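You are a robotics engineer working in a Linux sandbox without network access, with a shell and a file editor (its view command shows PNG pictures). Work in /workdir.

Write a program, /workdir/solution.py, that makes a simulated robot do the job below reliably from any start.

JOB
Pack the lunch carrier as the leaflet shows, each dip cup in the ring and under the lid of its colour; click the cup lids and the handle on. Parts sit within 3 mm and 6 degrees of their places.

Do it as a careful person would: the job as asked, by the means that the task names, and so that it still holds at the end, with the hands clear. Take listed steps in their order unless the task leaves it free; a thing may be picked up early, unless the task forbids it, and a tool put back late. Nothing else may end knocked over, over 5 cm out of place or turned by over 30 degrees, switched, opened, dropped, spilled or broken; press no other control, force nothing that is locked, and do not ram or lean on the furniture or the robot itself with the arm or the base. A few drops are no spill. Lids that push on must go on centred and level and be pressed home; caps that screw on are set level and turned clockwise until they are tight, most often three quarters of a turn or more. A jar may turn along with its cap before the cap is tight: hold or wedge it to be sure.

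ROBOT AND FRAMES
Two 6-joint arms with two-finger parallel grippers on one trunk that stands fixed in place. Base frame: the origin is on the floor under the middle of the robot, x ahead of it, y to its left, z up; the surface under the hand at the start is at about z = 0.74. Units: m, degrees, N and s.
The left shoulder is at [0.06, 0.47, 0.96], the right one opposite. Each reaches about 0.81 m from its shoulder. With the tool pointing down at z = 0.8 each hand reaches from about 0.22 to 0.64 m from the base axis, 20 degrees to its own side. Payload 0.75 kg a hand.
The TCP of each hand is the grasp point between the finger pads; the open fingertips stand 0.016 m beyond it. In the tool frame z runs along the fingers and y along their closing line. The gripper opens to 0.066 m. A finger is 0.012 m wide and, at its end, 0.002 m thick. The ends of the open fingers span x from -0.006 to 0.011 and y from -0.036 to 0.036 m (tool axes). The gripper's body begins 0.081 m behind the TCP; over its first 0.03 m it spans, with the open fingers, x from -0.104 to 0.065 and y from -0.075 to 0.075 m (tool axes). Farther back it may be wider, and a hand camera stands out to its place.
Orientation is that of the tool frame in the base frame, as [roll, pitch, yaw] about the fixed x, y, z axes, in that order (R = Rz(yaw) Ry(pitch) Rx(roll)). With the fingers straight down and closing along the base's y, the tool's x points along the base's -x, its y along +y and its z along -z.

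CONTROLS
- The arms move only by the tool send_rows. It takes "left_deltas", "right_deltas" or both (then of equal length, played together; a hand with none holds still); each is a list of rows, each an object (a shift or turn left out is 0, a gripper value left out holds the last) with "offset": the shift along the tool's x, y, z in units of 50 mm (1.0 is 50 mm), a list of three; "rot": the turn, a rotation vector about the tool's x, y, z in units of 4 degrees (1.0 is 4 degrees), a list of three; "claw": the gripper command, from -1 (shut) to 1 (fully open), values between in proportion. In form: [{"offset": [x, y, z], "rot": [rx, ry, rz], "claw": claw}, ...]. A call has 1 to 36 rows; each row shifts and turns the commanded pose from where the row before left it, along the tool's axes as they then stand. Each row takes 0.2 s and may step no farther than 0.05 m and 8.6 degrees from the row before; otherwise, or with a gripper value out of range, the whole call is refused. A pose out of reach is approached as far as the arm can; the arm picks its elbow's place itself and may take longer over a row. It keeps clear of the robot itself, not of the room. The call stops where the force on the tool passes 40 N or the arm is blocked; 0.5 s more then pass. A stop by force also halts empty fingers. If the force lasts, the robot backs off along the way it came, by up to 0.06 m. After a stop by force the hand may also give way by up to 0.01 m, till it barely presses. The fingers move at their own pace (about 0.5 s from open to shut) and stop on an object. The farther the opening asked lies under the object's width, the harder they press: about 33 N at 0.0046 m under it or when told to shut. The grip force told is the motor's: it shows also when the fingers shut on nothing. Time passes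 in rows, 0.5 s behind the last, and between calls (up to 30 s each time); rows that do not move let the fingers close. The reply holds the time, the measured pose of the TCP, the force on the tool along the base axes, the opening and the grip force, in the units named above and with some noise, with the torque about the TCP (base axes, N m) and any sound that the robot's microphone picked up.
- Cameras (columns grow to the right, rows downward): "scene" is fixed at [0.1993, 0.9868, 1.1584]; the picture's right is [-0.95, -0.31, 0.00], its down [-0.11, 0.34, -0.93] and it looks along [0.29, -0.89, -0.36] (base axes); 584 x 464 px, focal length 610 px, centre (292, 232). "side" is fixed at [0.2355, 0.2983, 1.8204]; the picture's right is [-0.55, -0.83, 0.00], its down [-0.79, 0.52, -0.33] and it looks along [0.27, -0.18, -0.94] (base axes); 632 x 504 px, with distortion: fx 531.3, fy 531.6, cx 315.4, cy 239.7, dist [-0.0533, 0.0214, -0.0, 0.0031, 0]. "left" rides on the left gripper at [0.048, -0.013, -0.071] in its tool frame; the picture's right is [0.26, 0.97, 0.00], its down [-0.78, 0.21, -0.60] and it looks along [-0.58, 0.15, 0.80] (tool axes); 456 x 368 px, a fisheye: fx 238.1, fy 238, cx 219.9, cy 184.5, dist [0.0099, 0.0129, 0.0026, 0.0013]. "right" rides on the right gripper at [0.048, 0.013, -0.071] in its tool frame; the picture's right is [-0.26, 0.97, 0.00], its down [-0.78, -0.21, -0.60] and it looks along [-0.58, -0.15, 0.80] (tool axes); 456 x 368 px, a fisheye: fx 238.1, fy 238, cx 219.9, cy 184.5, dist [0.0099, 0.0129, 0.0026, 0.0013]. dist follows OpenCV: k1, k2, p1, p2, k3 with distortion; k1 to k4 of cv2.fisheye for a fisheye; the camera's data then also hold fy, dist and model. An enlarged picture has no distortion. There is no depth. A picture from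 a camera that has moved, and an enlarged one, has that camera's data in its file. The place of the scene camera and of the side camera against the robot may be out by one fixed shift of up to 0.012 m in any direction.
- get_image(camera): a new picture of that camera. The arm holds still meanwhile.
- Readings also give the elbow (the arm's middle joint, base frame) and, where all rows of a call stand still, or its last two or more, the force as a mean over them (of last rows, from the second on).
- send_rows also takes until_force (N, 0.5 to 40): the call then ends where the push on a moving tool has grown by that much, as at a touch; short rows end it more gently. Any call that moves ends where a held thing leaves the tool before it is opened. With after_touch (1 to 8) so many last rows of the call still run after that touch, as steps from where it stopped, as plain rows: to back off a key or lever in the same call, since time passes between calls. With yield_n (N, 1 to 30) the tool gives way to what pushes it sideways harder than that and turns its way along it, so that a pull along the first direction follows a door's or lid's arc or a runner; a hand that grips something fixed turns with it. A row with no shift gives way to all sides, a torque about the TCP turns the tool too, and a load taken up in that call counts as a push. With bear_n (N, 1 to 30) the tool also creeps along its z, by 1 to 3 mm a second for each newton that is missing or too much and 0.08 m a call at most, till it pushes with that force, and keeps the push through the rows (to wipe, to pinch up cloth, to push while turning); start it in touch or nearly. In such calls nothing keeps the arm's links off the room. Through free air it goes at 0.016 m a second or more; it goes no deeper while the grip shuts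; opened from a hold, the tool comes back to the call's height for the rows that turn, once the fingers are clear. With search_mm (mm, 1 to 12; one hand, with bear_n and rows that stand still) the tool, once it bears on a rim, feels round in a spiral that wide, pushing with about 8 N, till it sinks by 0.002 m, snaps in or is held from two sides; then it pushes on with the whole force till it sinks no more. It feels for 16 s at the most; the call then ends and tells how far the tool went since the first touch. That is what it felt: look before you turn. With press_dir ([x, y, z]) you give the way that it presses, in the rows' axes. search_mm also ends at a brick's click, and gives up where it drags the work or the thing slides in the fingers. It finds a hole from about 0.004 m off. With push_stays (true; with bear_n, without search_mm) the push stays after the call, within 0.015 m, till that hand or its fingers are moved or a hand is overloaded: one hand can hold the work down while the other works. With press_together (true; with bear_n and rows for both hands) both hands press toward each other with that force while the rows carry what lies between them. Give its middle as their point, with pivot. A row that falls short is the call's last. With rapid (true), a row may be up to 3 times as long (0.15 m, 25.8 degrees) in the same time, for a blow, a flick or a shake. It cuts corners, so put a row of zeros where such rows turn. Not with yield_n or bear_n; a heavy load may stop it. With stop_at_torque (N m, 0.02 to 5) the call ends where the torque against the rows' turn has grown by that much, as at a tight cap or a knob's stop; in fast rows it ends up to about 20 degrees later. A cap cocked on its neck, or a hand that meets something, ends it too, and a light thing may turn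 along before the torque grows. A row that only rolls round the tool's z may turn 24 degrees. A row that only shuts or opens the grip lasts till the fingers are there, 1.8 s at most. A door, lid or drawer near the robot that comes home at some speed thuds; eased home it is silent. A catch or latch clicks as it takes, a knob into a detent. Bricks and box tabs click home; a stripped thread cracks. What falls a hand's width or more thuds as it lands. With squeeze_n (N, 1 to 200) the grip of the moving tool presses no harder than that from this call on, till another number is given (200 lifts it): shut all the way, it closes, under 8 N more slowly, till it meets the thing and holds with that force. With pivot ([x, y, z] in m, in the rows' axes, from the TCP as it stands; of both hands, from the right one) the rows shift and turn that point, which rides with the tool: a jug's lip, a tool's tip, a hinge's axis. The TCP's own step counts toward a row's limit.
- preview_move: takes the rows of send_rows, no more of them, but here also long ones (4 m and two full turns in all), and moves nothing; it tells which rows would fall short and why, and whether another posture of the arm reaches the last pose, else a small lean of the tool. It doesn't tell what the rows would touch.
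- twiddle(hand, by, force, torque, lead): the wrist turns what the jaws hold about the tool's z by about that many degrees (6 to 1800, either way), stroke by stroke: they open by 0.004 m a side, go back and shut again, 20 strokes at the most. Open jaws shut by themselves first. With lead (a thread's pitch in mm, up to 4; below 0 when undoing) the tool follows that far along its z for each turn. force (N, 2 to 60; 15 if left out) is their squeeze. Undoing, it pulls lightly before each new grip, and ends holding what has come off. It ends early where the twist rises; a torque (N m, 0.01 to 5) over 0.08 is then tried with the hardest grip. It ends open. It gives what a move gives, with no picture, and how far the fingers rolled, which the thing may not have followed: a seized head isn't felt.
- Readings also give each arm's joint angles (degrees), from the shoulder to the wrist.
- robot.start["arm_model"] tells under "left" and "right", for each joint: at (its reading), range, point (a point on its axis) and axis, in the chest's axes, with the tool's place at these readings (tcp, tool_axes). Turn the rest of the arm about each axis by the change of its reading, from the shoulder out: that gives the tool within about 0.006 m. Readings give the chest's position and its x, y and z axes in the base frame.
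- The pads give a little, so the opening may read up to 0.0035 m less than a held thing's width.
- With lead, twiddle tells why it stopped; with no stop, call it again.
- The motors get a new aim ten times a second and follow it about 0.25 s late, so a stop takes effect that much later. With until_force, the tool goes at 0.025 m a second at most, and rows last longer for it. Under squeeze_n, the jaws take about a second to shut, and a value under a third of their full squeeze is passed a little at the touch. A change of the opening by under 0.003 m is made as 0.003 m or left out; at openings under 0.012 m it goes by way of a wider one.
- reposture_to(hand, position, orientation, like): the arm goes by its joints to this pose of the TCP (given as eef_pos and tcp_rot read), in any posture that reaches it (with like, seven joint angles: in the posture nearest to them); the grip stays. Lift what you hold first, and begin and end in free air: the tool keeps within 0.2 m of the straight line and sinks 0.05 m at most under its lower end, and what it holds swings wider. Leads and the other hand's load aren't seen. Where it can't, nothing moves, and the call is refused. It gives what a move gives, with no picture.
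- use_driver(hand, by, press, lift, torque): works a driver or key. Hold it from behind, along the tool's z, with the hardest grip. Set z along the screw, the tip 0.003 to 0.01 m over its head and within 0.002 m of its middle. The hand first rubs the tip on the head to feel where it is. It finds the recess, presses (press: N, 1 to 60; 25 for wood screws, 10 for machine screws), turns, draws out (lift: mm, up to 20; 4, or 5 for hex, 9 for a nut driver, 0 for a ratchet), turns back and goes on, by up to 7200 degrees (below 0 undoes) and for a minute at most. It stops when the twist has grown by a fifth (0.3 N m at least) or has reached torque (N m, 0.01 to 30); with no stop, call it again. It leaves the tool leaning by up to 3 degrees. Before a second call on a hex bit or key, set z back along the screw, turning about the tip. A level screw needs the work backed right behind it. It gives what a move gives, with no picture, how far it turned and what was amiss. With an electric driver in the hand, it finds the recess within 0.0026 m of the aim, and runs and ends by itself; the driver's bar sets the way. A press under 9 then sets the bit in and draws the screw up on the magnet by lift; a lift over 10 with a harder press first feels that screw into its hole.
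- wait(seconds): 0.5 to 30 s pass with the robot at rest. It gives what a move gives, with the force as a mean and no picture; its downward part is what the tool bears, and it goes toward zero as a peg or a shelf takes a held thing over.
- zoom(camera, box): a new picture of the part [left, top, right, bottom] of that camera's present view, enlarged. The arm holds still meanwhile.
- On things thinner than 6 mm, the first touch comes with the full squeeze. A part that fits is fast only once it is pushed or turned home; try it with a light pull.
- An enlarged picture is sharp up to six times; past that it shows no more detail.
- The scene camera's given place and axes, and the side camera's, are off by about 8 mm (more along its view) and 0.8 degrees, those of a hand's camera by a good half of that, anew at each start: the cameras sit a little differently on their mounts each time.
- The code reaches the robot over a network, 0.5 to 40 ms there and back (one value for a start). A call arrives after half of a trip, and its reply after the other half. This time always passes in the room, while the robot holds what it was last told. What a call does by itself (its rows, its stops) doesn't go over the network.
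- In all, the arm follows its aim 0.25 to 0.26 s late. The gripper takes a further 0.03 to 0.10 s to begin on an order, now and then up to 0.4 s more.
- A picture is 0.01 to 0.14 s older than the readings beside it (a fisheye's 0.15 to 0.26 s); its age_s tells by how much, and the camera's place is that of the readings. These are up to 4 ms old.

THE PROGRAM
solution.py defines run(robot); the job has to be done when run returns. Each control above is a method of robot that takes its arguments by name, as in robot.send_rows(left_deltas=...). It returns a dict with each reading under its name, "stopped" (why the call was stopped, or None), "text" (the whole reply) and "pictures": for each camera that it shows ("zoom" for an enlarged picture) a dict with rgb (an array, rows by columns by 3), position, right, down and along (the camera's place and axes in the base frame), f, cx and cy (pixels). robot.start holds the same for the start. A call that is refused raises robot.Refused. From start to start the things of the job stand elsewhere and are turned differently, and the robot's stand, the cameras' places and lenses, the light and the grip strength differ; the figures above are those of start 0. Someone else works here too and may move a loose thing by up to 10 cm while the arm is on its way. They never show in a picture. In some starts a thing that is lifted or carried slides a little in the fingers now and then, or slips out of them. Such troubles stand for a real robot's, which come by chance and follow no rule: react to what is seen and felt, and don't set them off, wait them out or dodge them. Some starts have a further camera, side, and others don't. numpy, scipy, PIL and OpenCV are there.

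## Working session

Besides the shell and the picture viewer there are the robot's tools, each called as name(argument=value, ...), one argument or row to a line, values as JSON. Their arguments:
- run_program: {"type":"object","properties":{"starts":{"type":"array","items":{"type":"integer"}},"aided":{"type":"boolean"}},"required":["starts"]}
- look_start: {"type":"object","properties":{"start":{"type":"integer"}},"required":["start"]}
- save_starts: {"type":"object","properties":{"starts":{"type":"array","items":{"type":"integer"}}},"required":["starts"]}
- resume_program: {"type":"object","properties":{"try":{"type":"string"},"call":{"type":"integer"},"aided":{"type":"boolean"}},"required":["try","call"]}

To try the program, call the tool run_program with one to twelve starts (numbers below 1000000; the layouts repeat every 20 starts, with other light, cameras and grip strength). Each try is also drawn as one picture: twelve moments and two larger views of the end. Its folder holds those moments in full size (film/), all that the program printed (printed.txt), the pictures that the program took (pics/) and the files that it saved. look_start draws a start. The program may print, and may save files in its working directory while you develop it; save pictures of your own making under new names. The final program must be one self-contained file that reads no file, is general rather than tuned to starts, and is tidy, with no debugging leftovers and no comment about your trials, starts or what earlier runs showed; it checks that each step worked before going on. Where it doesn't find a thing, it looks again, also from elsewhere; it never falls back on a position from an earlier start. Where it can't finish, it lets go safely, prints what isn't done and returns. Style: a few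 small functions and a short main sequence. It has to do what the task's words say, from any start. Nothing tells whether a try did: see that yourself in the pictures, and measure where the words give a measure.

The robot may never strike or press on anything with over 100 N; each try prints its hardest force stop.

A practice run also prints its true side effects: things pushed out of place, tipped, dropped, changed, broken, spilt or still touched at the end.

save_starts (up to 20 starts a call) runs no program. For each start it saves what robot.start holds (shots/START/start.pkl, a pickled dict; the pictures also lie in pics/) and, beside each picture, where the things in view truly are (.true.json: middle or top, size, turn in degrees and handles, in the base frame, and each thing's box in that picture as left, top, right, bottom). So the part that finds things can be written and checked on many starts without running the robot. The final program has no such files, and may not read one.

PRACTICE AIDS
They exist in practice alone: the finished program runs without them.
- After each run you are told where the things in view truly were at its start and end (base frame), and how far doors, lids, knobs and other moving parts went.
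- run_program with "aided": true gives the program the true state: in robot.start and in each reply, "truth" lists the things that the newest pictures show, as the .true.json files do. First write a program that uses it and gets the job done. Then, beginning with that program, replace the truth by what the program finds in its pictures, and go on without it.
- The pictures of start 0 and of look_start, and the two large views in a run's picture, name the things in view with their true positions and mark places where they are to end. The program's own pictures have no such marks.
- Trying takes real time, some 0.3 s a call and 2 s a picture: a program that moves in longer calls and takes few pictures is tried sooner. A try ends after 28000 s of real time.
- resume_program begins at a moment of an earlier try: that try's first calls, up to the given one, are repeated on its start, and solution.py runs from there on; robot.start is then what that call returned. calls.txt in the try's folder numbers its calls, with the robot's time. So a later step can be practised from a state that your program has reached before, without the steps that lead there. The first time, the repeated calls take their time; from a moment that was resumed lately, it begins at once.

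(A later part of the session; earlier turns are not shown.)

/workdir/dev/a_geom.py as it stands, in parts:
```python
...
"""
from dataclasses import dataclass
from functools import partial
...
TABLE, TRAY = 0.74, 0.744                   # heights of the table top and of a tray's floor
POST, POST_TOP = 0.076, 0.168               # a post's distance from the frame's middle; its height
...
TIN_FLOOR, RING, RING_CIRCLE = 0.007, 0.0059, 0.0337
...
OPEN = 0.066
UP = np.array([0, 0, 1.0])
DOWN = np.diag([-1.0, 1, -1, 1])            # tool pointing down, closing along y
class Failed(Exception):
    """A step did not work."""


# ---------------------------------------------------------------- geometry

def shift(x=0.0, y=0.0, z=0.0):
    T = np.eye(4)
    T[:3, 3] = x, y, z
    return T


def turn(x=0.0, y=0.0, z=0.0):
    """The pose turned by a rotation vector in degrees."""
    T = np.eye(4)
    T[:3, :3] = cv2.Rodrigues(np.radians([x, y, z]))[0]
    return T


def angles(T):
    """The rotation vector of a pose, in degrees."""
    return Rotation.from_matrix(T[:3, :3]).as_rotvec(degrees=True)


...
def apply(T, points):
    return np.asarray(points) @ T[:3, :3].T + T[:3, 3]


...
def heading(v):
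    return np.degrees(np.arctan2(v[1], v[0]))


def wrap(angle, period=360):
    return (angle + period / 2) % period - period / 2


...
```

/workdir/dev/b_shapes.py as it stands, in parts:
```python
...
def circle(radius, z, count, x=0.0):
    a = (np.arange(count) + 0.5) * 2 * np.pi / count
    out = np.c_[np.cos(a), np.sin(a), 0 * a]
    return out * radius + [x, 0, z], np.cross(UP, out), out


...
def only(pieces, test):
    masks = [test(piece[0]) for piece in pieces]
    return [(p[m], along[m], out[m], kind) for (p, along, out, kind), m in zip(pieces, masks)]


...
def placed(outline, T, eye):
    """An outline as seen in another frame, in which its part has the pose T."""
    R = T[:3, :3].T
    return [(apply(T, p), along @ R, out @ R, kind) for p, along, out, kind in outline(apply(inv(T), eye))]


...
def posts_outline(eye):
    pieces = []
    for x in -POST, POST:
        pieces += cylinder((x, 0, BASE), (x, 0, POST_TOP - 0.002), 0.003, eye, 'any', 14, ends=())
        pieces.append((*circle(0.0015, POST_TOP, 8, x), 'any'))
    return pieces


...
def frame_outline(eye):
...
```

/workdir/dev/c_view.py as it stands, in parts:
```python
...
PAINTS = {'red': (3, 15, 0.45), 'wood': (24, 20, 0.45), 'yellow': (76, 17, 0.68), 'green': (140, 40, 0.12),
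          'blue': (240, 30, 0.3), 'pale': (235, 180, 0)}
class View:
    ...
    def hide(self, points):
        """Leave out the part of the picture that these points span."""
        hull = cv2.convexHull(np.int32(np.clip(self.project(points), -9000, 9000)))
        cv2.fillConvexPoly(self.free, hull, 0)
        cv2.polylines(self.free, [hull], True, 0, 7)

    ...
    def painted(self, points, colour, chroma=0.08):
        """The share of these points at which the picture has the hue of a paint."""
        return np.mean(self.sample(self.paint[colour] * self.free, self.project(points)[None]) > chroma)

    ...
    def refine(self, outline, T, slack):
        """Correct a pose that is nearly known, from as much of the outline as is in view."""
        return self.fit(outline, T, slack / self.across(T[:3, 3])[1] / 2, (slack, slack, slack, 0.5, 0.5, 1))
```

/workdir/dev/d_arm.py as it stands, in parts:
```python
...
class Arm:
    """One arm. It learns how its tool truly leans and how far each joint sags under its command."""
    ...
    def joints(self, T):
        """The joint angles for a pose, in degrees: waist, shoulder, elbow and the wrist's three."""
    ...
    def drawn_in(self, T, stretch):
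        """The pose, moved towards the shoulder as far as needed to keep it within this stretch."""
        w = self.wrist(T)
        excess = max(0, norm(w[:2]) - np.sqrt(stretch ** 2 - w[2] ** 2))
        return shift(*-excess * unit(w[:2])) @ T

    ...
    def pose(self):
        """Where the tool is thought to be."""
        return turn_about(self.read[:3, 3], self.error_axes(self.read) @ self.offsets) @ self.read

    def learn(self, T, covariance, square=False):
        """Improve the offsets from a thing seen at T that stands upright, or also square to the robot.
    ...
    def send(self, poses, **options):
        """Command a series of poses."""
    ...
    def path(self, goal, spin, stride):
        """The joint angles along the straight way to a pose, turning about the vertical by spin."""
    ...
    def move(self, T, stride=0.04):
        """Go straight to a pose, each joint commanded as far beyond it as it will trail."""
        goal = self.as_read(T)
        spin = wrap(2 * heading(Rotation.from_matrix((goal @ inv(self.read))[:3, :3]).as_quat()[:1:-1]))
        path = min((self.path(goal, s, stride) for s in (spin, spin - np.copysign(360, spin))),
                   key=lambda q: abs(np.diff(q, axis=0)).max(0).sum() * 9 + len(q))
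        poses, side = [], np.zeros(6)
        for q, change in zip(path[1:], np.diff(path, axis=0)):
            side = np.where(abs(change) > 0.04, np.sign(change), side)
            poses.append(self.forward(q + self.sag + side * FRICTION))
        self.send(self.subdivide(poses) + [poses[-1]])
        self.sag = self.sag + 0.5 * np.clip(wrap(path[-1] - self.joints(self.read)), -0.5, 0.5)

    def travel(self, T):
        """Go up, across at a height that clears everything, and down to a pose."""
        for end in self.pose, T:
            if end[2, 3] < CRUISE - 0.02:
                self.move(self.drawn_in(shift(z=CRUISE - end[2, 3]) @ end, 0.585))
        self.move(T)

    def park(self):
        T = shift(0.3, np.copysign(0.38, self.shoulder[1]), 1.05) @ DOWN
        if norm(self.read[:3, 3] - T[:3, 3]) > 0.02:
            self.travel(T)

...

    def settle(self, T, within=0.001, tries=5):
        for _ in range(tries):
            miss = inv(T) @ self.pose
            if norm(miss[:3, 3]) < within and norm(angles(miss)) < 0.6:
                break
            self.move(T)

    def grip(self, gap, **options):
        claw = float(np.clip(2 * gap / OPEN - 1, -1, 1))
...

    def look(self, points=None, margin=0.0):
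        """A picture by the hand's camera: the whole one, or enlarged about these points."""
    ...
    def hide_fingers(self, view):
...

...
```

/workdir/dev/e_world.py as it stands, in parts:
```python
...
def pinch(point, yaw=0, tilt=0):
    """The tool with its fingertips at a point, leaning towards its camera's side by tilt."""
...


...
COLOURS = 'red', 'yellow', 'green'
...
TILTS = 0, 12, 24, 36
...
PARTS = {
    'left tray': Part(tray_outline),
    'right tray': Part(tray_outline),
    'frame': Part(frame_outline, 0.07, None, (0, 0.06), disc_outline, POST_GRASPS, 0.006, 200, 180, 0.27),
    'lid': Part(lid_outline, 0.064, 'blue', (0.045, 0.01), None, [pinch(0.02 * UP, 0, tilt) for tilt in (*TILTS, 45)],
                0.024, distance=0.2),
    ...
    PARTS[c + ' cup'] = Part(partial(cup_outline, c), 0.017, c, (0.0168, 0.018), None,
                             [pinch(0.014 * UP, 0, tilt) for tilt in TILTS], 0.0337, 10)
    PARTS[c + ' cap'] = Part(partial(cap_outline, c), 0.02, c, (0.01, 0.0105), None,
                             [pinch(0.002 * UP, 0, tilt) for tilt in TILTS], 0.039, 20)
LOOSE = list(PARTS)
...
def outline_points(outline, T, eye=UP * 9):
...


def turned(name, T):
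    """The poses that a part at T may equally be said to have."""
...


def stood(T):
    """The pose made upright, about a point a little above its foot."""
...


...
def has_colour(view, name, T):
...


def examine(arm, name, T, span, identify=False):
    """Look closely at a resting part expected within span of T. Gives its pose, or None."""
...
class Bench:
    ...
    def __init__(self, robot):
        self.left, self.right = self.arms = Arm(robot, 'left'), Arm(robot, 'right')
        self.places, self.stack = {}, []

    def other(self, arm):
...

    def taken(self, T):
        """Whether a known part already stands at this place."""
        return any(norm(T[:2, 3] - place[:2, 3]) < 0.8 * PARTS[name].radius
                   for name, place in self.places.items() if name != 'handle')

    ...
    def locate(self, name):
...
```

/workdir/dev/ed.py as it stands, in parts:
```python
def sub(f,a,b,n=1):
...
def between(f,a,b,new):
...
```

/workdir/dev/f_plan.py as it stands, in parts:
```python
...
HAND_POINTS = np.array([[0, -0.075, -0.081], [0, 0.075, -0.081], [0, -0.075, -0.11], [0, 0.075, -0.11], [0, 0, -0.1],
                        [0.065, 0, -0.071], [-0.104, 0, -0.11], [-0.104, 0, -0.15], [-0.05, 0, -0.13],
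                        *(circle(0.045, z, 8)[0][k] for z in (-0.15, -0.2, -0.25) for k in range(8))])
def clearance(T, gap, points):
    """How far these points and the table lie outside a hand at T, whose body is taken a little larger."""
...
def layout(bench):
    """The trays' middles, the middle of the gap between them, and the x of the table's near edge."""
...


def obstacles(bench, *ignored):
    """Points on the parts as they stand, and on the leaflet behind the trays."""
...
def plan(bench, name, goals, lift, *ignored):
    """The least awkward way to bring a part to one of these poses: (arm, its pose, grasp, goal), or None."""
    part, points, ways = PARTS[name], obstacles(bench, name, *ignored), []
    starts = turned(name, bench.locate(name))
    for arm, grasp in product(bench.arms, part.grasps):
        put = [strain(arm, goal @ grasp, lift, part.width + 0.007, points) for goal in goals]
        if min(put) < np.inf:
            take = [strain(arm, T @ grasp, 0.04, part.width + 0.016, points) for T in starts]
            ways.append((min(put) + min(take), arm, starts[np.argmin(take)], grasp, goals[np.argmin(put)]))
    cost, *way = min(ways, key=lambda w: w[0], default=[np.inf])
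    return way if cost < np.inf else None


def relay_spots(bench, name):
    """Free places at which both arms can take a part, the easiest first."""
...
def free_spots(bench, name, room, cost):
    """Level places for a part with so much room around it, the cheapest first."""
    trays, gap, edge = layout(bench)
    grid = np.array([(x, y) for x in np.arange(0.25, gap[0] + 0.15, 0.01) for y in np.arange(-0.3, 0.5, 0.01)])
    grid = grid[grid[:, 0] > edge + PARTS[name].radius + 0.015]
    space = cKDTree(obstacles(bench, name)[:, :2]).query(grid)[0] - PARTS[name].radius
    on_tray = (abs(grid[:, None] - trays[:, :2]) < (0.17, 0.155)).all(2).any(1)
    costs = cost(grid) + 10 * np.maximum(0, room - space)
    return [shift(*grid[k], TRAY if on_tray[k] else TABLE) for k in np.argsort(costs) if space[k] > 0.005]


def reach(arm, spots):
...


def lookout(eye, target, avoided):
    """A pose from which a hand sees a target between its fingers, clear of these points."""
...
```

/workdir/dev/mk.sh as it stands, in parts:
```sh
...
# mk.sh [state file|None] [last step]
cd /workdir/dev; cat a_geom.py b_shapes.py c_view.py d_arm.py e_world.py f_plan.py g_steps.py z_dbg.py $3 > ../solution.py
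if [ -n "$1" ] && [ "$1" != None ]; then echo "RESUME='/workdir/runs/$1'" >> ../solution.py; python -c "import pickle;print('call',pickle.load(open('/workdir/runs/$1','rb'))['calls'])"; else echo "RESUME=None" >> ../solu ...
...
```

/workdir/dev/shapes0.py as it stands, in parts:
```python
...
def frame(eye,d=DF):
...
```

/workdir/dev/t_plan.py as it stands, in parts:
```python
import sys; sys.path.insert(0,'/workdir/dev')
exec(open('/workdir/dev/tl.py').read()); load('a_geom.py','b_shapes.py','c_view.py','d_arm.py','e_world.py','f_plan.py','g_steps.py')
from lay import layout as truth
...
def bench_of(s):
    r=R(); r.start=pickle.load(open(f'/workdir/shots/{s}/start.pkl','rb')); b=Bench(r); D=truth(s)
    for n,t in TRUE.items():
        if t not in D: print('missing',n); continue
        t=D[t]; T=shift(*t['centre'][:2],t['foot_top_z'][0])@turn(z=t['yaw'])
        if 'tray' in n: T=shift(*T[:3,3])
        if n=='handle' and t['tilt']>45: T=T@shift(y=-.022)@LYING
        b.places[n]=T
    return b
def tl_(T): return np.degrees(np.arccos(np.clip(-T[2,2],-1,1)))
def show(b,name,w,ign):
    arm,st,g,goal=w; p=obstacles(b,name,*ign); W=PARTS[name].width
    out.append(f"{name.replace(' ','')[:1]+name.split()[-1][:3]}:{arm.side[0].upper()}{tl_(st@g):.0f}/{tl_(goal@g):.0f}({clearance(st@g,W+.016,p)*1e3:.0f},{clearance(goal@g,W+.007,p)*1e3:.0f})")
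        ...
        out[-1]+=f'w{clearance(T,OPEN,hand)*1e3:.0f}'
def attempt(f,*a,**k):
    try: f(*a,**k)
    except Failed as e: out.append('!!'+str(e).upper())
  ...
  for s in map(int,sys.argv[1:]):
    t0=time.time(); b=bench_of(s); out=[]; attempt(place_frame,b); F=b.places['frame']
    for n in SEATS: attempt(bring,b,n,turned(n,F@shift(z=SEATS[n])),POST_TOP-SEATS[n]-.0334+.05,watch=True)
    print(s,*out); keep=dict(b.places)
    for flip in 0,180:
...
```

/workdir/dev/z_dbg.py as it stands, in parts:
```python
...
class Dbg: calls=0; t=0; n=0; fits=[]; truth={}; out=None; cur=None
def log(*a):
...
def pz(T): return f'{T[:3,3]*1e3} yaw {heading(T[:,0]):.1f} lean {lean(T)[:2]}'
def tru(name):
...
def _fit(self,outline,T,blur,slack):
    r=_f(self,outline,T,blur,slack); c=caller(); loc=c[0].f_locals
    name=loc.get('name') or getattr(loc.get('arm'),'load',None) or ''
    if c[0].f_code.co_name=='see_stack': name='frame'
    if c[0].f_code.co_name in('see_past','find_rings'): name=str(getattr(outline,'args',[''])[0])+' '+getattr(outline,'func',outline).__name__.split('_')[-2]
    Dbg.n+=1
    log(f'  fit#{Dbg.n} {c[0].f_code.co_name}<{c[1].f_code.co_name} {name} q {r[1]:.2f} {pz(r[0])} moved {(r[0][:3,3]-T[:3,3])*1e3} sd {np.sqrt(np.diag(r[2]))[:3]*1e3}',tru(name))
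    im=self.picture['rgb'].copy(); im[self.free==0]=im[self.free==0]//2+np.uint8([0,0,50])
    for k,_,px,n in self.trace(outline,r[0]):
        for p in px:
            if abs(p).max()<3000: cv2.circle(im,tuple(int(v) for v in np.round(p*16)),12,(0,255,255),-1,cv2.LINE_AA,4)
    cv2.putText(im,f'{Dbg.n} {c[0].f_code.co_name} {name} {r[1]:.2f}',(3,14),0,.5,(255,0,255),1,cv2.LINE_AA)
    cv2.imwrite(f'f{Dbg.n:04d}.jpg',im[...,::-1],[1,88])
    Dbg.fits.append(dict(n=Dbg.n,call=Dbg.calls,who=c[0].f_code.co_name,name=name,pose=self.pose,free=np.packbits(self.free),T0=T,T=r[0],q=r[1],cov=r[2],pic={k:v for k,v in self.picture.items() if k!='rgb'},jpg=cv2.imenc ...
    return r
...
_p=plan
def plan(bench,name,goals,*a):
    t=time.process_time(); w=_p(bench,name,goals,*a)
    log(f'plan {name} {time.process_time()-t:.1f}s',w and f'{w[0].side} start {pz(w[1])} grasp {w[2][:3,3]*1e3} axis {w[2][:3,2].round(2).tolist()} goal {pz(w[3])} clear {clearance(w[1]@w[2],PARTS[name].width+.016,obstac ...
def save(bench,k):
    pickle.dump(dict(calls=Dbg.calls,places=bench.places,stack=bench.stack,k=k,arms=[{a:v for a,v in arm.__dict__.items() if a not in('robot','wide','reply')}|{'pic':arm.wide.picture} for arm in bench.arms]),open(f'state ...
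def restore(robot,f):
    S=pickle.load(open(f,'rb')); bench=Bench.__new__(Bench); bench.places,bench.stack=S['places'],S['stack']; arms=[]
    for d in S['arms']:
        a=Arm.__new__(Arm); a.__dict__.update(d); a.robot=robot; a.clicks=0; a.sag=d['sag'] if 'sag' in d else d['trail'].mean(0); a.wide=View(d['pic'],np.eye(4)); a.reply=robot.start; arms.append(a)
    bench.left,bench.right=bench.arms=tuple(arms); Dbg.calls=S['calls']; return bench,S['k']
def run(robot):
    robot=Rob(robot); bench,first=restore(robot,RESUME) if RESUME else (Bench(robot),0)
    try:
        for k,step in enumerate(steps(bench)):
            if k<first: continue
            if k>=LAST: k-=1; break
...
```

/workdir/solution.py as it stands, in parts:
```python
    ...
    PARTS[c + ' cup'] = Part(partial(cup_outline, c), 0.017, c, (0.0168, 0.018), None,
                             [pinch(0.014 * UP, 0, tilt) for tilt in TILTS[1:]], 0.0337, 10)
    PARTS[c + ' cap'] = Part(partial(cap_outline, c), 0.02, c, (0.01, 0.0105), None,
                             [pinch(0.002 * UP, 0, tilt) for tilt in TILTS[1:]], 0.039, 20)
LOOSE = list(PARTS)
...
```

```bash
cd /workdir/dev; cp g_steps.py old_g1.txt
cat > g_steps.py <<'E'


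# ---------------------------------------------------------------- handling

def hover_over(arm, name, T, tool):
    """Bring the camera to a good view of a part, with the tool turned like this."""
    part, tool = PARTS[name], tool.copy()
    ahead = arm.camera[:3, 3] + part.distance * np.array([-0.28, 0, 0.96])
    tool[:3, 3] = apply(T, part.paint[1] * UP) - tool[:3, :3] @ (ahead * [1, 0, 1])
    arm.travel(arm.drawn_in(tool, 0.59))


def pick_up(bench, arm, name, T, grasp):
    part = PARTS[name]
    bench.other(arm).park()
    arm.grip(OPEN)
    hover_over(arm, name, T, T @ grasp)
    del bench.places[name]
    T = examine(arm, name, T, 0.02)
    if T is None:
        raise Failed(f'the {name} is not where it was')
    arm.move(T @ grasp @ shift(z=-0.05))
    arm.grip(part.width + 0.016)
    T, quality, _ = arm.look(outline_points(part.outline, T), 0.006).refine(part.outline, T, 0.002)
    if quality < 0.45:
        raise Failed(f'the {name} has moved')
    arm.settle(T @ grasp @ shift(z=-0.045 if name == 'frame' else -0.03))
    arm.move(T @ grasp, 0.01)
    arm.grip(0, squeeze_n=part.squeeze)
    if not part.width - min(0.005, 0.6 * part.width) < arm.gap < part.width + 0.004:
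        raise Failed(f'the fingers missed the {name}')
    arm.load, arm.held = name, inv(arm.pose) @ T
    arm.move(shift(z=0.04) @ arm.pose, 0.012)


def let_go(arm):
    arm.grip(arm.gap + 0.009)
    arm.load = None
    arm.move(arm.pose @ shift(z=-0.05), 0.015)


def set_down(bench, arm, goal):
    arm.travel(shift(z=0.035) @ goal @ inv(arm.held))
    with suppress(Failed):
        track(arm, arm, 0.015)
    arm.settle(shift(z=0.02) @ goal @ inv(arm.held), 0.003)
    arm.move(shift(z=-0.004) @ goal @ inv(arm.held), 0.008)
    bench.places[arm.load] = goal
    let_go(arm)


def fetch(bench, name, goals, lift, *ignored):
    """Pick a part up so that it can be brought to one of its goals; the other arm passes it on if need be."""
    way = plan(bench, name, goals, lift, *ignored)
    for spot in () if way else relay_spots(bench, name):
        passing = plan(bench, name, turned(name, spot), 0.035)
        if passing:
            pick_up(bench, *passing[:-1])
            set_down(bench, passing[0], passing[-1])
            way = plan(bench, name, goals, lift, *ignored)
            break
    if not way:
        raise Failed(f'no arm can bring the {name} to its place')
    pick_up(bench, *way[:-1])
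    return way[0], way[-1]


def carry(bench, name, spots):
    set_down(bench, *fetch(bench, name, [T for spot in spots for T in turned(name, spot)], 0.035))


def track(arm, eye, span):
    """Measure by an arm's camera where the part is that this or the other arm holds."""
    outline, T = PARTS[arm.load].outline, arm.pose @ arm.held
    view = eye.look(outline_points(outline, T), span + 0.006)
    arm.hide_fingers(view)
    T, quality, _ = view.locate(outline, [T], span) if span > 0.003 else view.refine(outline, T, 0.001)
    if quality < 0.45:
        raise Failed(f'the {arm.load} is not seen in the hand')
    arm.held = inv(arm.pose) @ T
    return T


def see_past(arm, eye, outline, poses, span, tilt):
    """Measure a thing past the part that an arm holds over it."""
    view = eye.look(outline_points(outline, poses[0]), span + 0.004)
    arm.hide_fingers(view)
    view.hide(outline_points(PARTS[arm.load].outline, arm.pose @ arm.held, view.pose[:3, 3]))
    T, quality, covariance = view.locate(outline, poses, span, tilt) if span > 0.003 else view.refine(outline, poses[0], span)
    if quality < 0.4:
        raise Lost(f'the place for the {arm.load} is not seen')
    return T, covariance


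def steer(arm, eye, goal, height, within, below=None):
    """Bring the held part so high over its goal, as a camera sees it. Gives the goal and the miss.

    below: the outline of what lies at the goal, to be measured anew after each move.
    """
    for _ in range(6):
        arm.move(shift(z=height) @ goal @ inv(arm.held), 0.012)
        T = track(arm, eye, 0.002 if below else 0.005)
        if below:
            goal = see_past(arm, eye, below, [goal], 0.002, 0.5)[0]
        miss = inv(shift(z=height) @ goal) @ T
        if norm(miss[:2, 3]) < within and norm(angles(miss)) < 2000 * within:
            break
    return goal, miss


def confirm(bench, eye, name, goal, outline):
    """Check that a part which has been let go sits at its goal, and count it as packed."""
    T, quality, _ = eye.look(outline_points(outline, goal), 0.008).locate(outline, [goal], 0.004, 2)
    if quality < 0.45:
        raise Failed(f'the {name} is not seen at its place')
    bench.places[name], miss = T, inv(goal) @ T
    if norm(miss[:2, 3]) > 0.004 or miss[2, 3] > 0.003 or norm(angles(miss)) > 5:
        raise Failed(f'the {name} does not sit well')
    bench.stack[name] = inv(bench.places['frame']) @ goal


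def press(arm, touch, clicks):
    """Push down with the shut fingertips, from a pose in which they just touch, till so many clicks are heard."""
    arm.grip(0, squeeze_n=200)
    arm.settle(shift(z=0.01) @ touch)
    arm.move(touch, 0.01)
    with suppress(Failed):
        for _ in range(10):
            if arm.clicks >= clicks:
                break
            arm.send([shift(z=-0.006) @ arm.command])
    arm.move(shift(z=0.02) @ touch, 0.01)


# ---------------------------------------------------------------- the steps of the leaflet

def place_frame(bench, name):
    """Pass the cups and their lids to the left arm, and stand the frame where both arms can work on it."""
    left, right, gap = bench.left, bench.right, layout(bench)[1]
    for small in [f'{c} {kind}' for kind in ('cup', 'cap') for c in COLOURS]:
        if bench.locate(small)[1, 3] < gap[1]:
            cost = lambda spots: abs(reach(left, spots) - 0.42) + 5 * np.maximum(0, gap[1] + 0.19 - spots[:, 1])
            carry(bench, small, free_spots(bench, small, 0.04, cost)[:1])
    cost = lambda spots: 4 * np.maximum(0, reach(left, spots) - 0.53) + reach(right, spots)
    carry(bench, name, [T for T in free_spots(bench, name, 0.018, cost) if T[2, 3] == TABLE][:1])
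    bench.stack[name] = np.eye(4)


def stack_outline(tins, eye):
    """The frame's posts with the last of these tins on top, or the empty frame."""
    if not tins:
        return frame_outline(eye)
    posts = only(posts_outline(eye), lambda p: p[:, 2] > SEATS[tins[-1]] + 0.045)
    return posts + placed(PARTS[tins[-1]].outline, shift(z=SEATS[tins[-1]]), eye)


def watch(bench, arm, goal):
    """Have the other hand's camera measure the frame and the part held over it. Gives the goal as it sees it."""
    eye, F = bench.other(arm), bench.places['frame']
    hand = np.concatenate([apply(T, HAND_POINTS) for T in (arm.pose, goal @ inv(arm.held))])
    eye.grip(OPEN)
    eye.travel(lookout(eye, apply(F, 0.15 * UP), hand))
    track(arm, eye, 0.025)
    outline = partial(stack_outline, [name for name in bench.stack if 'tin' in name])
    bench.restack(stood(eye.learn(*see_past(arm, eye, outline, [F @ turn(z=a) for a in (0, -3, 3, -6, 6)], 0.025, 4))))
    track(arm, eye, 0.012)
    return bench.places['frame'] @ inv(F) @ goal


def lower_on(bench, name):
    """Lower a tin, the lid or the handle on to the carrier while the other hand's camera watches."""
    mouth = {'lid': 0.008, 'handle': POST_TOP - SEATS['handle']}.get(name, POST_TOP - EAR - SEATS[name])
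    arm, goal = fetch(bench, name, turned(name, bench.places['frame'] @ shift(z=SEATS[name])), mouth + 0.045)
    arm.travel(shift(z=mouth + 0.045) @ goal @ inv(arm.held))
    eye, goal = bench.other(arm), watch(bench, arm, goal)
    steer(arm, eye, goal, mouth + 0.03, 0.002)
    steer(arm, eye, goal, mouth + 0.006, 0.0008)
    for height in *np.arange(mouth - 0.01, 0.01, -0.035), 0.003, -0.004:
        miss = steer(arm, eye, goal, height, np.inf)[1]
        if miss[2, 3] > 0.0075 or norm(angles(miss)) > 6:
            raise Failed(f'the {name} is caught on its way down')
    let_go(arm)
    confirm(bench, eye, name, goal, PARTS[name].outline)
    eye.park()


def find_rings(bench):
    arm, tin = bench.left, bench.places['yellow tin']
    bench.right.park()
    hover_over(arm, 'yellow tin', tin, turn(z=heading(tin[:3, 3] - arm.shoulder)) @ DOWN)
    tin = examine(arm, 'yellow tin', tin, 0.02)
    if tin is None:
        raise Lost('the yellow tin is not where it was')
    bench.restack(tin @ inv(bench.stack['yellow tin']))
    view = arm.look(outline_points(rim_outline, tin))
    for c in COLOURS:
        ring, poses = PARTS[c + ' ring'], [tin @ turn(z=a) @ shift(RING_CIRCLE, 0, TIN_FLOOR) for a in range(0, 360, 2)]
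        T = max(poses, key=lambda T: view.painted(apply(T, circle(*ring.paint, 40)[0]), c, PAINTS[c][2]))
        if not has_colour(view, c + ' ring', T) or view.refine(ring.outline, T, 0.002)[1] < 0.5:
            raise Failed(f'the {c} ring was not found')
        bench.places[c + ' ring'], bench.stack[c + ' ring'] = T, inv(bench.places['frame']) @ T


def centre_on(bench, name, below, seat):
    """Set a cup into its ring, or a lid on its cup, by the hand's own camera. Gives the arm and the place."""
    colour = PARTS[name].colour
    if colour + ' ring' not in bench.stack:
        find_rings(bench)
    goals = [bench.places[colour + ' ring'] @ shift(z=seat) @ turn(z=a) for a in (0, -12, 12, -24, 24)]
    arm, goal = fetch(bench, name, goals, 0.07, colour + ' ring', colour + ' cup')
    arm.travel(shift(z=0.07) @ goal @ inv(arm.held))
    track(arm, arm, 0.008)
    outline = partial(placed, below, shift(z=-seat))
    goal = see_past(arm, arm, outline, [goal], 0.012, 1)[0]
    goal = steer(arm, arm, goal, 0.03, 0.002, outline)[0]
    goal = steer(arm, arm, goal, 0.012, 0.0007, outline)[0]
    arm.move(shift(z=-0.003) @ goal @ inv(arm.held), 0.006)
    let_go(arm)
    return arm, goal


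def seat_cup(bench, name):
    colour = PARTS[name].colour
    arm, goal = centre_on(bench, name, partial(ring_outline, colour), 0)
    confirm(bench, arm, name, goal, partial(cup_top_outline, colour))


def cap_cup(bench, name):
    arm, goal = centre_on(bench, name, partial(cup_top_outline, PARTS[name].colour), CAP_SEAT)
    confirm(bench, arm, name, goal, PARTS[name].outline)
    press(arm, bench.places[name] @ pinch(0.0115 * UP, 0, 10), arm.clicks + 1)


def click_handle(bench, name):
    arm, T = bench.left, bench.places['handle']
    bench.right.park()
    tip = pinch(0.062 * UP, 90)
    T = min(turned('handle', T), key=lambda T: abs(arm.joints(T @ tip)[5]))
    hover_over(arm, 'handle', T, T @ tip)
    T = examine(arm, 'handle', T, 0.012)
    press(arm, stood(T) @ tip, arm.clicks + 2)
    examine(arm, 'handle', T, 0.004)
    arm.park()


SEATS = {'blue tin': 0.007, 'red tin': 0.052, 'yellow tin': 0.097, 'lid': 0.142, 'handle': 0.15}
CAP_SEAT, EAR = 0.021, 0.0334
STEPS = {'frame': place_frame, 'blue tin': lower_on, 'red tin': lower_on, 'yellow tin': lower_on,
         **{c + ' cup': seat_cup for c in COLOURS}, **{c + ' cap': cap_cup for c in COLOURS},
         'lid': lower_on, 'handle': lower_on, 'click': click_handle}


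def steps(bench):
    yield bench.survey
    for name, step in STEPS.items():
        yield partial(step, bench, name)
E
python - <<'E'
from ed import *
sub('a_geom.py',"from dataclasses","from contextlib import suppress\nfrom dataclasses")
sub('a_geom.py','''    """A step did not work."""
''','''    """A step did not work."""


class Lost(Failed):
    """The carrier is not seen where it stood."""
''')
sub('e_world.py',"[pinch(0.014 * UP, 0, tilt) for tilt in TILTS]","[pinch(0.014 * UP, 0, tilt) for tilt in TILTS[1:]]")
sub('e_world.py',"[pinch(0.002 * UP, 0, tilt) for tilt in TILTS]","[pinch(0.002 * UP, 0, tilt) for tilt in TILTS[1:]]")
sub('e_world.py',"self.places, self.stack = {}, []","self.places, self.stack = {}, {}")
sub('e_world.py',"    def taken(self, T):",'''    def restack(self, F):
        """Note a new pose of the frame, and with it of all that is packed."""
        self.places.update({name: F @ T for name, T in self.stack.items()})

    def taken(self, T):''')
sub('f_plan.py',"arm, starts[np.argmin(take)]","arm, name, starts[np.argmin(take)]")
sub('f_plan.py',"(arm, its pose, grasp, goal)","(arm, name, its pose, grasp, goal)")
sub('f_plan.py',"for y in np.arange(-0.3, 0.5, 0.01)])","for y in gap[1] + np.arange(-0.4, 0.41, 0.01)])")
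sub('d_arm.py',"        self.sag = self.sag + 0.5 * np.clip(wrap(path[-1] - self.joints(self.read)), -0.5, 0.5)\n",'''        limit = 0.5 if stride > 0.02 else 0.1       # a slow move may have ended on something
        self.sag = self.sag + np.clip(0.6 * wrap(path[-1] - self.joints(self.read)), -limit, limit)
''')
sub('d_arm.py',"within=0.001, tries=5","within=0.0015, tries=4")
sub('d_arm.py',"< 0.6:","< 1:")
between('z_dbg.py',"    if c[0].f_code.co_name=='see_stack'","    Dbg.n+=1","    if c[0].f_code.co_name=='see_past': name='frame' if c[1].f_code.co_name=='watch' else name.replace('cup','ring').replace('cap','cup')\n    if c[0].f_code.co_name=='find_rings': name=loc['c']+' ring'\n")
between('z_dbg.py',"_p=plan","def save",'''_p=plan
def plan(bench,name,goals,*a):
    t=time.process_time(); w=_p(bench,name,goals,*a); Dbg.cur=name
    log(f'plan {name} {time.process_time()-t:.1f}s',w and f'{w[0].side} start {pz(w[2])} axis {w[3][:3,2].round(2).tolist()} goal {pz(w[4])} clear {clearance(w[2]@w[3],PARTS[name].width+.016,obstacles(bench,name,*a[1:]))*1e3:.0f} {clearance(w[4]@w[3],PARTS[name].width+.007,obstacles(bench,name,*a[1:]))*1e3:.0f}'); return w
_s=Arm.send
def _send(self,*a,**k):
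    f=sys._getframe(1)
    try: _s(self,*a,**k)
    finally:
        if f.f_code.co_name=='press': t=f.f_locals['touch']; log('   PRESS',(self.pose[:3,3]-t[:3,3])*1e3,angles(self.pose@inv(t)),'F',self.force,tru(Dbg.cur))
Arm.send=_send
_st=steer
def steer(arm,eye,goal,height,*a):
    g,m=_st(arm,eye,goal,height,*a); log(f'   MISS {arm.load} h {height*1e3:.0f}',m[:3,3]*1e3,angles(m)); return g,m
''')
sub('t_plan.py',"        if t not in D: print('missing',n); continue\n","        if t not in D: D[t]={**D['carrier lid tray']}; D[t]['centre']=np.add(D[t]['centre'],(0,.57,0))\n")
between('t_plan.py',"def show","def attempt",'''def pick_up(b,arm,name,st,g):
    b.last=(arm,name,st,g); p=obstacles(b,name); del b.places[name]
    out.append(f"{name[0]+name.split()[-1][:3]}:{arm.side[0].upper()}{tl_(st@g):.0f}({clearance(st@g,PARTS[name].width+.016,p)*1e3:.0f})")
def set_down(b,arm,goal):
    _,name,st,g=b.last; out[-1]+=f'->{goal[0,3]:.2f},{goal[1,3]:.2f}({clearance(goal@g,PARTS[name].width+.007,obstacles(b))*1e3:.0f})'; b.places[name]=goal
def bring(b,name,goals,lift,*ign,watch=False):
    arm,goal=fetch(b,name,goals,lift,*ign); g=b.last[3]; out[-1]+=f'{tl_(goal@g):.0f}({clearance(goal@g,PARTS[name].width+.007,obstacles(b,*ign))*1e3:.0f})'; b.places[name]=goal
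    if watch:
        hand=np.concatenate([apply(T,HAND_POINTS) for T in (shift(z=lift)@goal@g,goal@g)]); T=lookout(b.other(arm),apply(b.places['frame'],.15*UP),hand)
        out[-1]+=f'w{clearance(T,OPEN,hand)*1e3:.0f}'
facing_out=lambda T:[T@turn(z=a) for a in (0,-12,12,-24,24)]
LID_SEAT,HANDLE_SEAT=SEATS['lid'],SEATS['handle']
''')
sub('t_plan.py',"attempt(place_frame,b)","attempt(place_frame,b,'frame'); print(s,*out); out=[]")
sub('t_plan.py',"for n in SEATS:","for n in list(SEATS)[:3]:")
sub('t_plan.py',"    print(s,*out); keep","    print('   ',*out); keep")
E
export OMP_NUM_THREADS=1; (python t_plan.py 0 1 2 3 4 5 6 7 8 9 > /tmp/a.txt 2>&1 &  python t_plan.py 10 11 12 13 14 15 16 17 18 19 > /tmp/b.txt 2>&1; wait); cat /tmp/a.txt /tmp/b.txt | grep -E '^[0-9]|!!|lid|Error|line'; grep -h 'cap' /tmp/a.txt /tmp/b.txt | grep -v '^[0-9]' | grep -E 'R[0-9]|\([0-5]\)'
```

```text
0 ycap:R12(16)->0.36,0.09(13) ycap:L12(20)->0.51,0.40(12) gcap:R24(15)->0.36,0.09(12) gcap:L24(20)->0.53,0.55(9) ffra:L0(108)->0.40,0.11(124)
    llid:R36(32)36(19)w58 hhan:R45(45)45(15)w56 24s
1 ycap:R12(12)->0.26,0.02(16) ycap:L12(46)->0.43,0.35(8) gcap:R12(33)->0.26,0.02(16) gcap:L24(48)->0.43,0.50(9) ffra:L0(115)->0.31,0.07(121)
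    llid:R12(42)12(22)w37 hhan:R0(33)90(8)w127 27s
2 ycap:R12(8)->0.36,0.06(6) ycap:L24(12)->0.47,0.40(17) gcap:R24(16)->0.36,0.06(10) gcap:L24(12)->0.64,0.34(13) ffra:L0(113)->0.40,0.11(124)
    llid:R36(36)36(19)w58 hhan:R45(45)45(15)w57 20s
3 ycap:R12(14)->0.26,0.02(26) ycap:L12(46)->0.43,0.35(8) gcap:R12(14)->0.26,0.02(26) gcap:L24(48)->0.43,0.50(9) ffra:L0(113)->0.31,0.06(125)
    llid:R12(34)12(22)w43 hhan:R15(55)15(20)w49 30s
4 ycap:R12(18)->0.31,0.01(17) ycap:L12(23)->0.37,0.29(24) gcap:R12(28)->0.31,0.01(17) gcap:L12(23)->0.48,0.36(17) ffra:L0(115)->0.35,0.06(124)
    llid:R24(47)24(20)w43 hhan:R45(43)45(15)w57 26s
5 ycap:R12(12)->0.36,0.03(15) ycap:L12(15)->0.53,0.35(16) gcap:R12(15)->0.36,0.03(15) gcap:L24(20)->0.53,0.50(9) ffra:L0(130)->0.40,0.07(129)
    llid:R24(46)24(20)w43 hhan:R45(45)45(15)w57 21s
6 ycap:R12(15)->0.26,0.01(45) ycap:L12(45)->0.43,0.25(8) gcap:R12(26)->0.26,0.01(45) gcap:L24(30)->0.43,0.40(9) ffra:L0(115)->0.31,0.01(142)
    llid:R0(55)0(26)w45 hhan:R0(52)0(24)w47 34s
7 ycap:R12(12)->0.31,0.03(17) ycap:L12(34)->0.48,0.35(8) gcap:R12(28)->0.31,0.03(17) gcap:L24(34)->0.48,0.50(9) ffra:L0(115)->0.35,0.06(124)
    llid:R24(66)24(20)w43 hhan:R0(11)90(8)w126 29s
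8 ycap:R12(11)->0.26,0.06(17) ycap:L12(37)->0.46,0.54(13) gcap:R12(19)->0.26,0.06(17) gcap:L12(37)->0.43,0.38(13) ffra:L0(87)->0.31,0.11(116)
    llid:R24(55)24(20)w43 hhan:R30(52)30(16)w49 29s
9 ycap:R12(8)->0.31,0.07(18) ycap:L12(40)->0.48,0.40(16) gcap:R12(19)->0.31,0.07(18) gcap:L24(35)->0.48,0.55(9) ffra:L0(121)->0.35,0.11(124)
    llid:R36(36)36(19)w58 hhan:R45(45)45(15)w57 26s
10 ycap:R24(15)->0.31,0.13(19) ycap:L12(55)->0.48,0.46(8) gcap:R24(13)->0.31,0.13(19) gcap:L24(35)->0.48,0.60(9) ffra:L0(115)->0.35,0.16(125)
    llid:L36(26)36(18)w53 hhan:R45(45)45(15)w57 27s
11 ycap:R12(14)->0.26,0.13(28) ycap:L12(55)->0.43,0.45(16) gcap:R12(13)->0.26,0.13(28) gcap:L24(35)->0.43,0.60(9) ffra:L0(115)->0.31,0.16(116)
    llid:L36(26)36(18)w52 hhan:R45(45)45(15)w56 25s
12 ycap:R12(8)->0.36,-0.00(36) ycap:L12(61)->0.53,0.30(8) gcap:R12(15)->0.36,-0.00(36) gcap:L12(61)->0.46,0.25(16) ffra:L12(116)->0.40,0.07(125)
    llid:R24(28)24(20)w43 hhan:R30(52)30(16)w49 25s
13 ycap:R24(17)->0.31,0.07(13) ycap:L12(10)->0.52,0.35(18) gcap:R24(12)->0.31,0.07(13) gcap:L24(12)->0.48,0.41(16) ffra:L0(113)->0.35,0.11(124)
    llid:R36(50)36(19)w57 hhan:R0(45)90(9)w126 25s
14 ycap:R12(15)->0.29,0.07(23) ycap:L12(58)->0.47,0.54(14) gcap:R12(18)->0.29,0.07(23) gcap:L12(58)->0.44,0.43(12) ffra:L0(115)->0.34,0.11(135)
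    llid:R24(48)24(20)w43 hhan:R0(65)90(9)w125 29s
15 ycap:R12(13)->0.26,0.05(14) ycap:L12(13)->0.43,0.35(8) gcap:R12(25)->0.26,0.05(14) gcap:L24(13)->0.43,0.50(9) ffra:L0(115)->0.31,0.06(116)
    llid:R12(55)12(22)w44 hhan:R0(34)90(8)w126 28s
16 ycap:R12(20)->0.36,0.03(20) ycap:L12(17)->0.53,0.35(16) gcap:R12(14)->0.36,0.03(20) gcap:L12(17)->0.40,0.34(6) ffra:L0(110)->0.40,0.07(147)
    llid:R24(46)24(20)w43 hhan:R45(45)45(15)w57 26s
17 ycap:R12(16)->0.26,0.02(23) ycap:L12(46)->0.43,0.34(13) gcap:R12(17)->0.26,0.02(23) gcap:L12(46)->0.51,0.30(13) ffra:L0(76)->0.31,0.06(133)
    llid:R12(53)12(22)w45 hhan:R15(55)15(20)w48 30s
18 ycap:R12(19)->0.26,-0.00(18) ycap:L12(21)->0.43,0.30(8) gcap:R12(28)->0.26,-0.00(18) gcap:L24(23)->0.43,0.45(9) ffra:L0(115)->0.31,0.01(133)
    llid:R0(61)0(26)w44 hhan:R0(33)0(24)w47 36s
19 ycap:R12(13)->0.26,0.13(28) ycap:L12(55)->0.43,0.45(16) gcap:R12(8)->0.26,0.13(28) gcap:L24(35)->0.43,0.60(9) ffra:L0(113)->0.31,0.16(125)
    llid:L36(26)36(18)w55 hhan:R0(72)90(9)w126 23s
    rcup:L24(12)24(5) ycup:L24(20)24(10) gcup:L12(33)12(6) rcap:L12(12)12(7) ycap:L12(48)12(8) gcap:L12(26)12(7)
```

```bash
cd /workdir/dev; wc -l *.py *.sh
```

```text
    79 a_geom.py
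   153 b_shapes.py
    62 base0.py
   146 c_view.py
   193 d_arm.py
    23 e1.py
    35 e2.py
    21 e3.py
    45 e4.py
    10 e5.py
   173 e_world.py
     4 ed.py
    96 f_plan.py
    82 fit0.py
   256 g_steps.py
    16 lay.py
     7 load.py
   493 p1_core.py
    84 shapes0.py
    23 t_cal.py
    22 t_log.py
    43 t_plan.py
    11 t_res.py
    28 t_survey.py
    22 tl.py
    19 view0.py
    26 x_bench.py
    17 x_stair.py
    92 z_dbg.py
     2 build.sh
     3 lg.sh
     5 mk.sh
  2291 total
```

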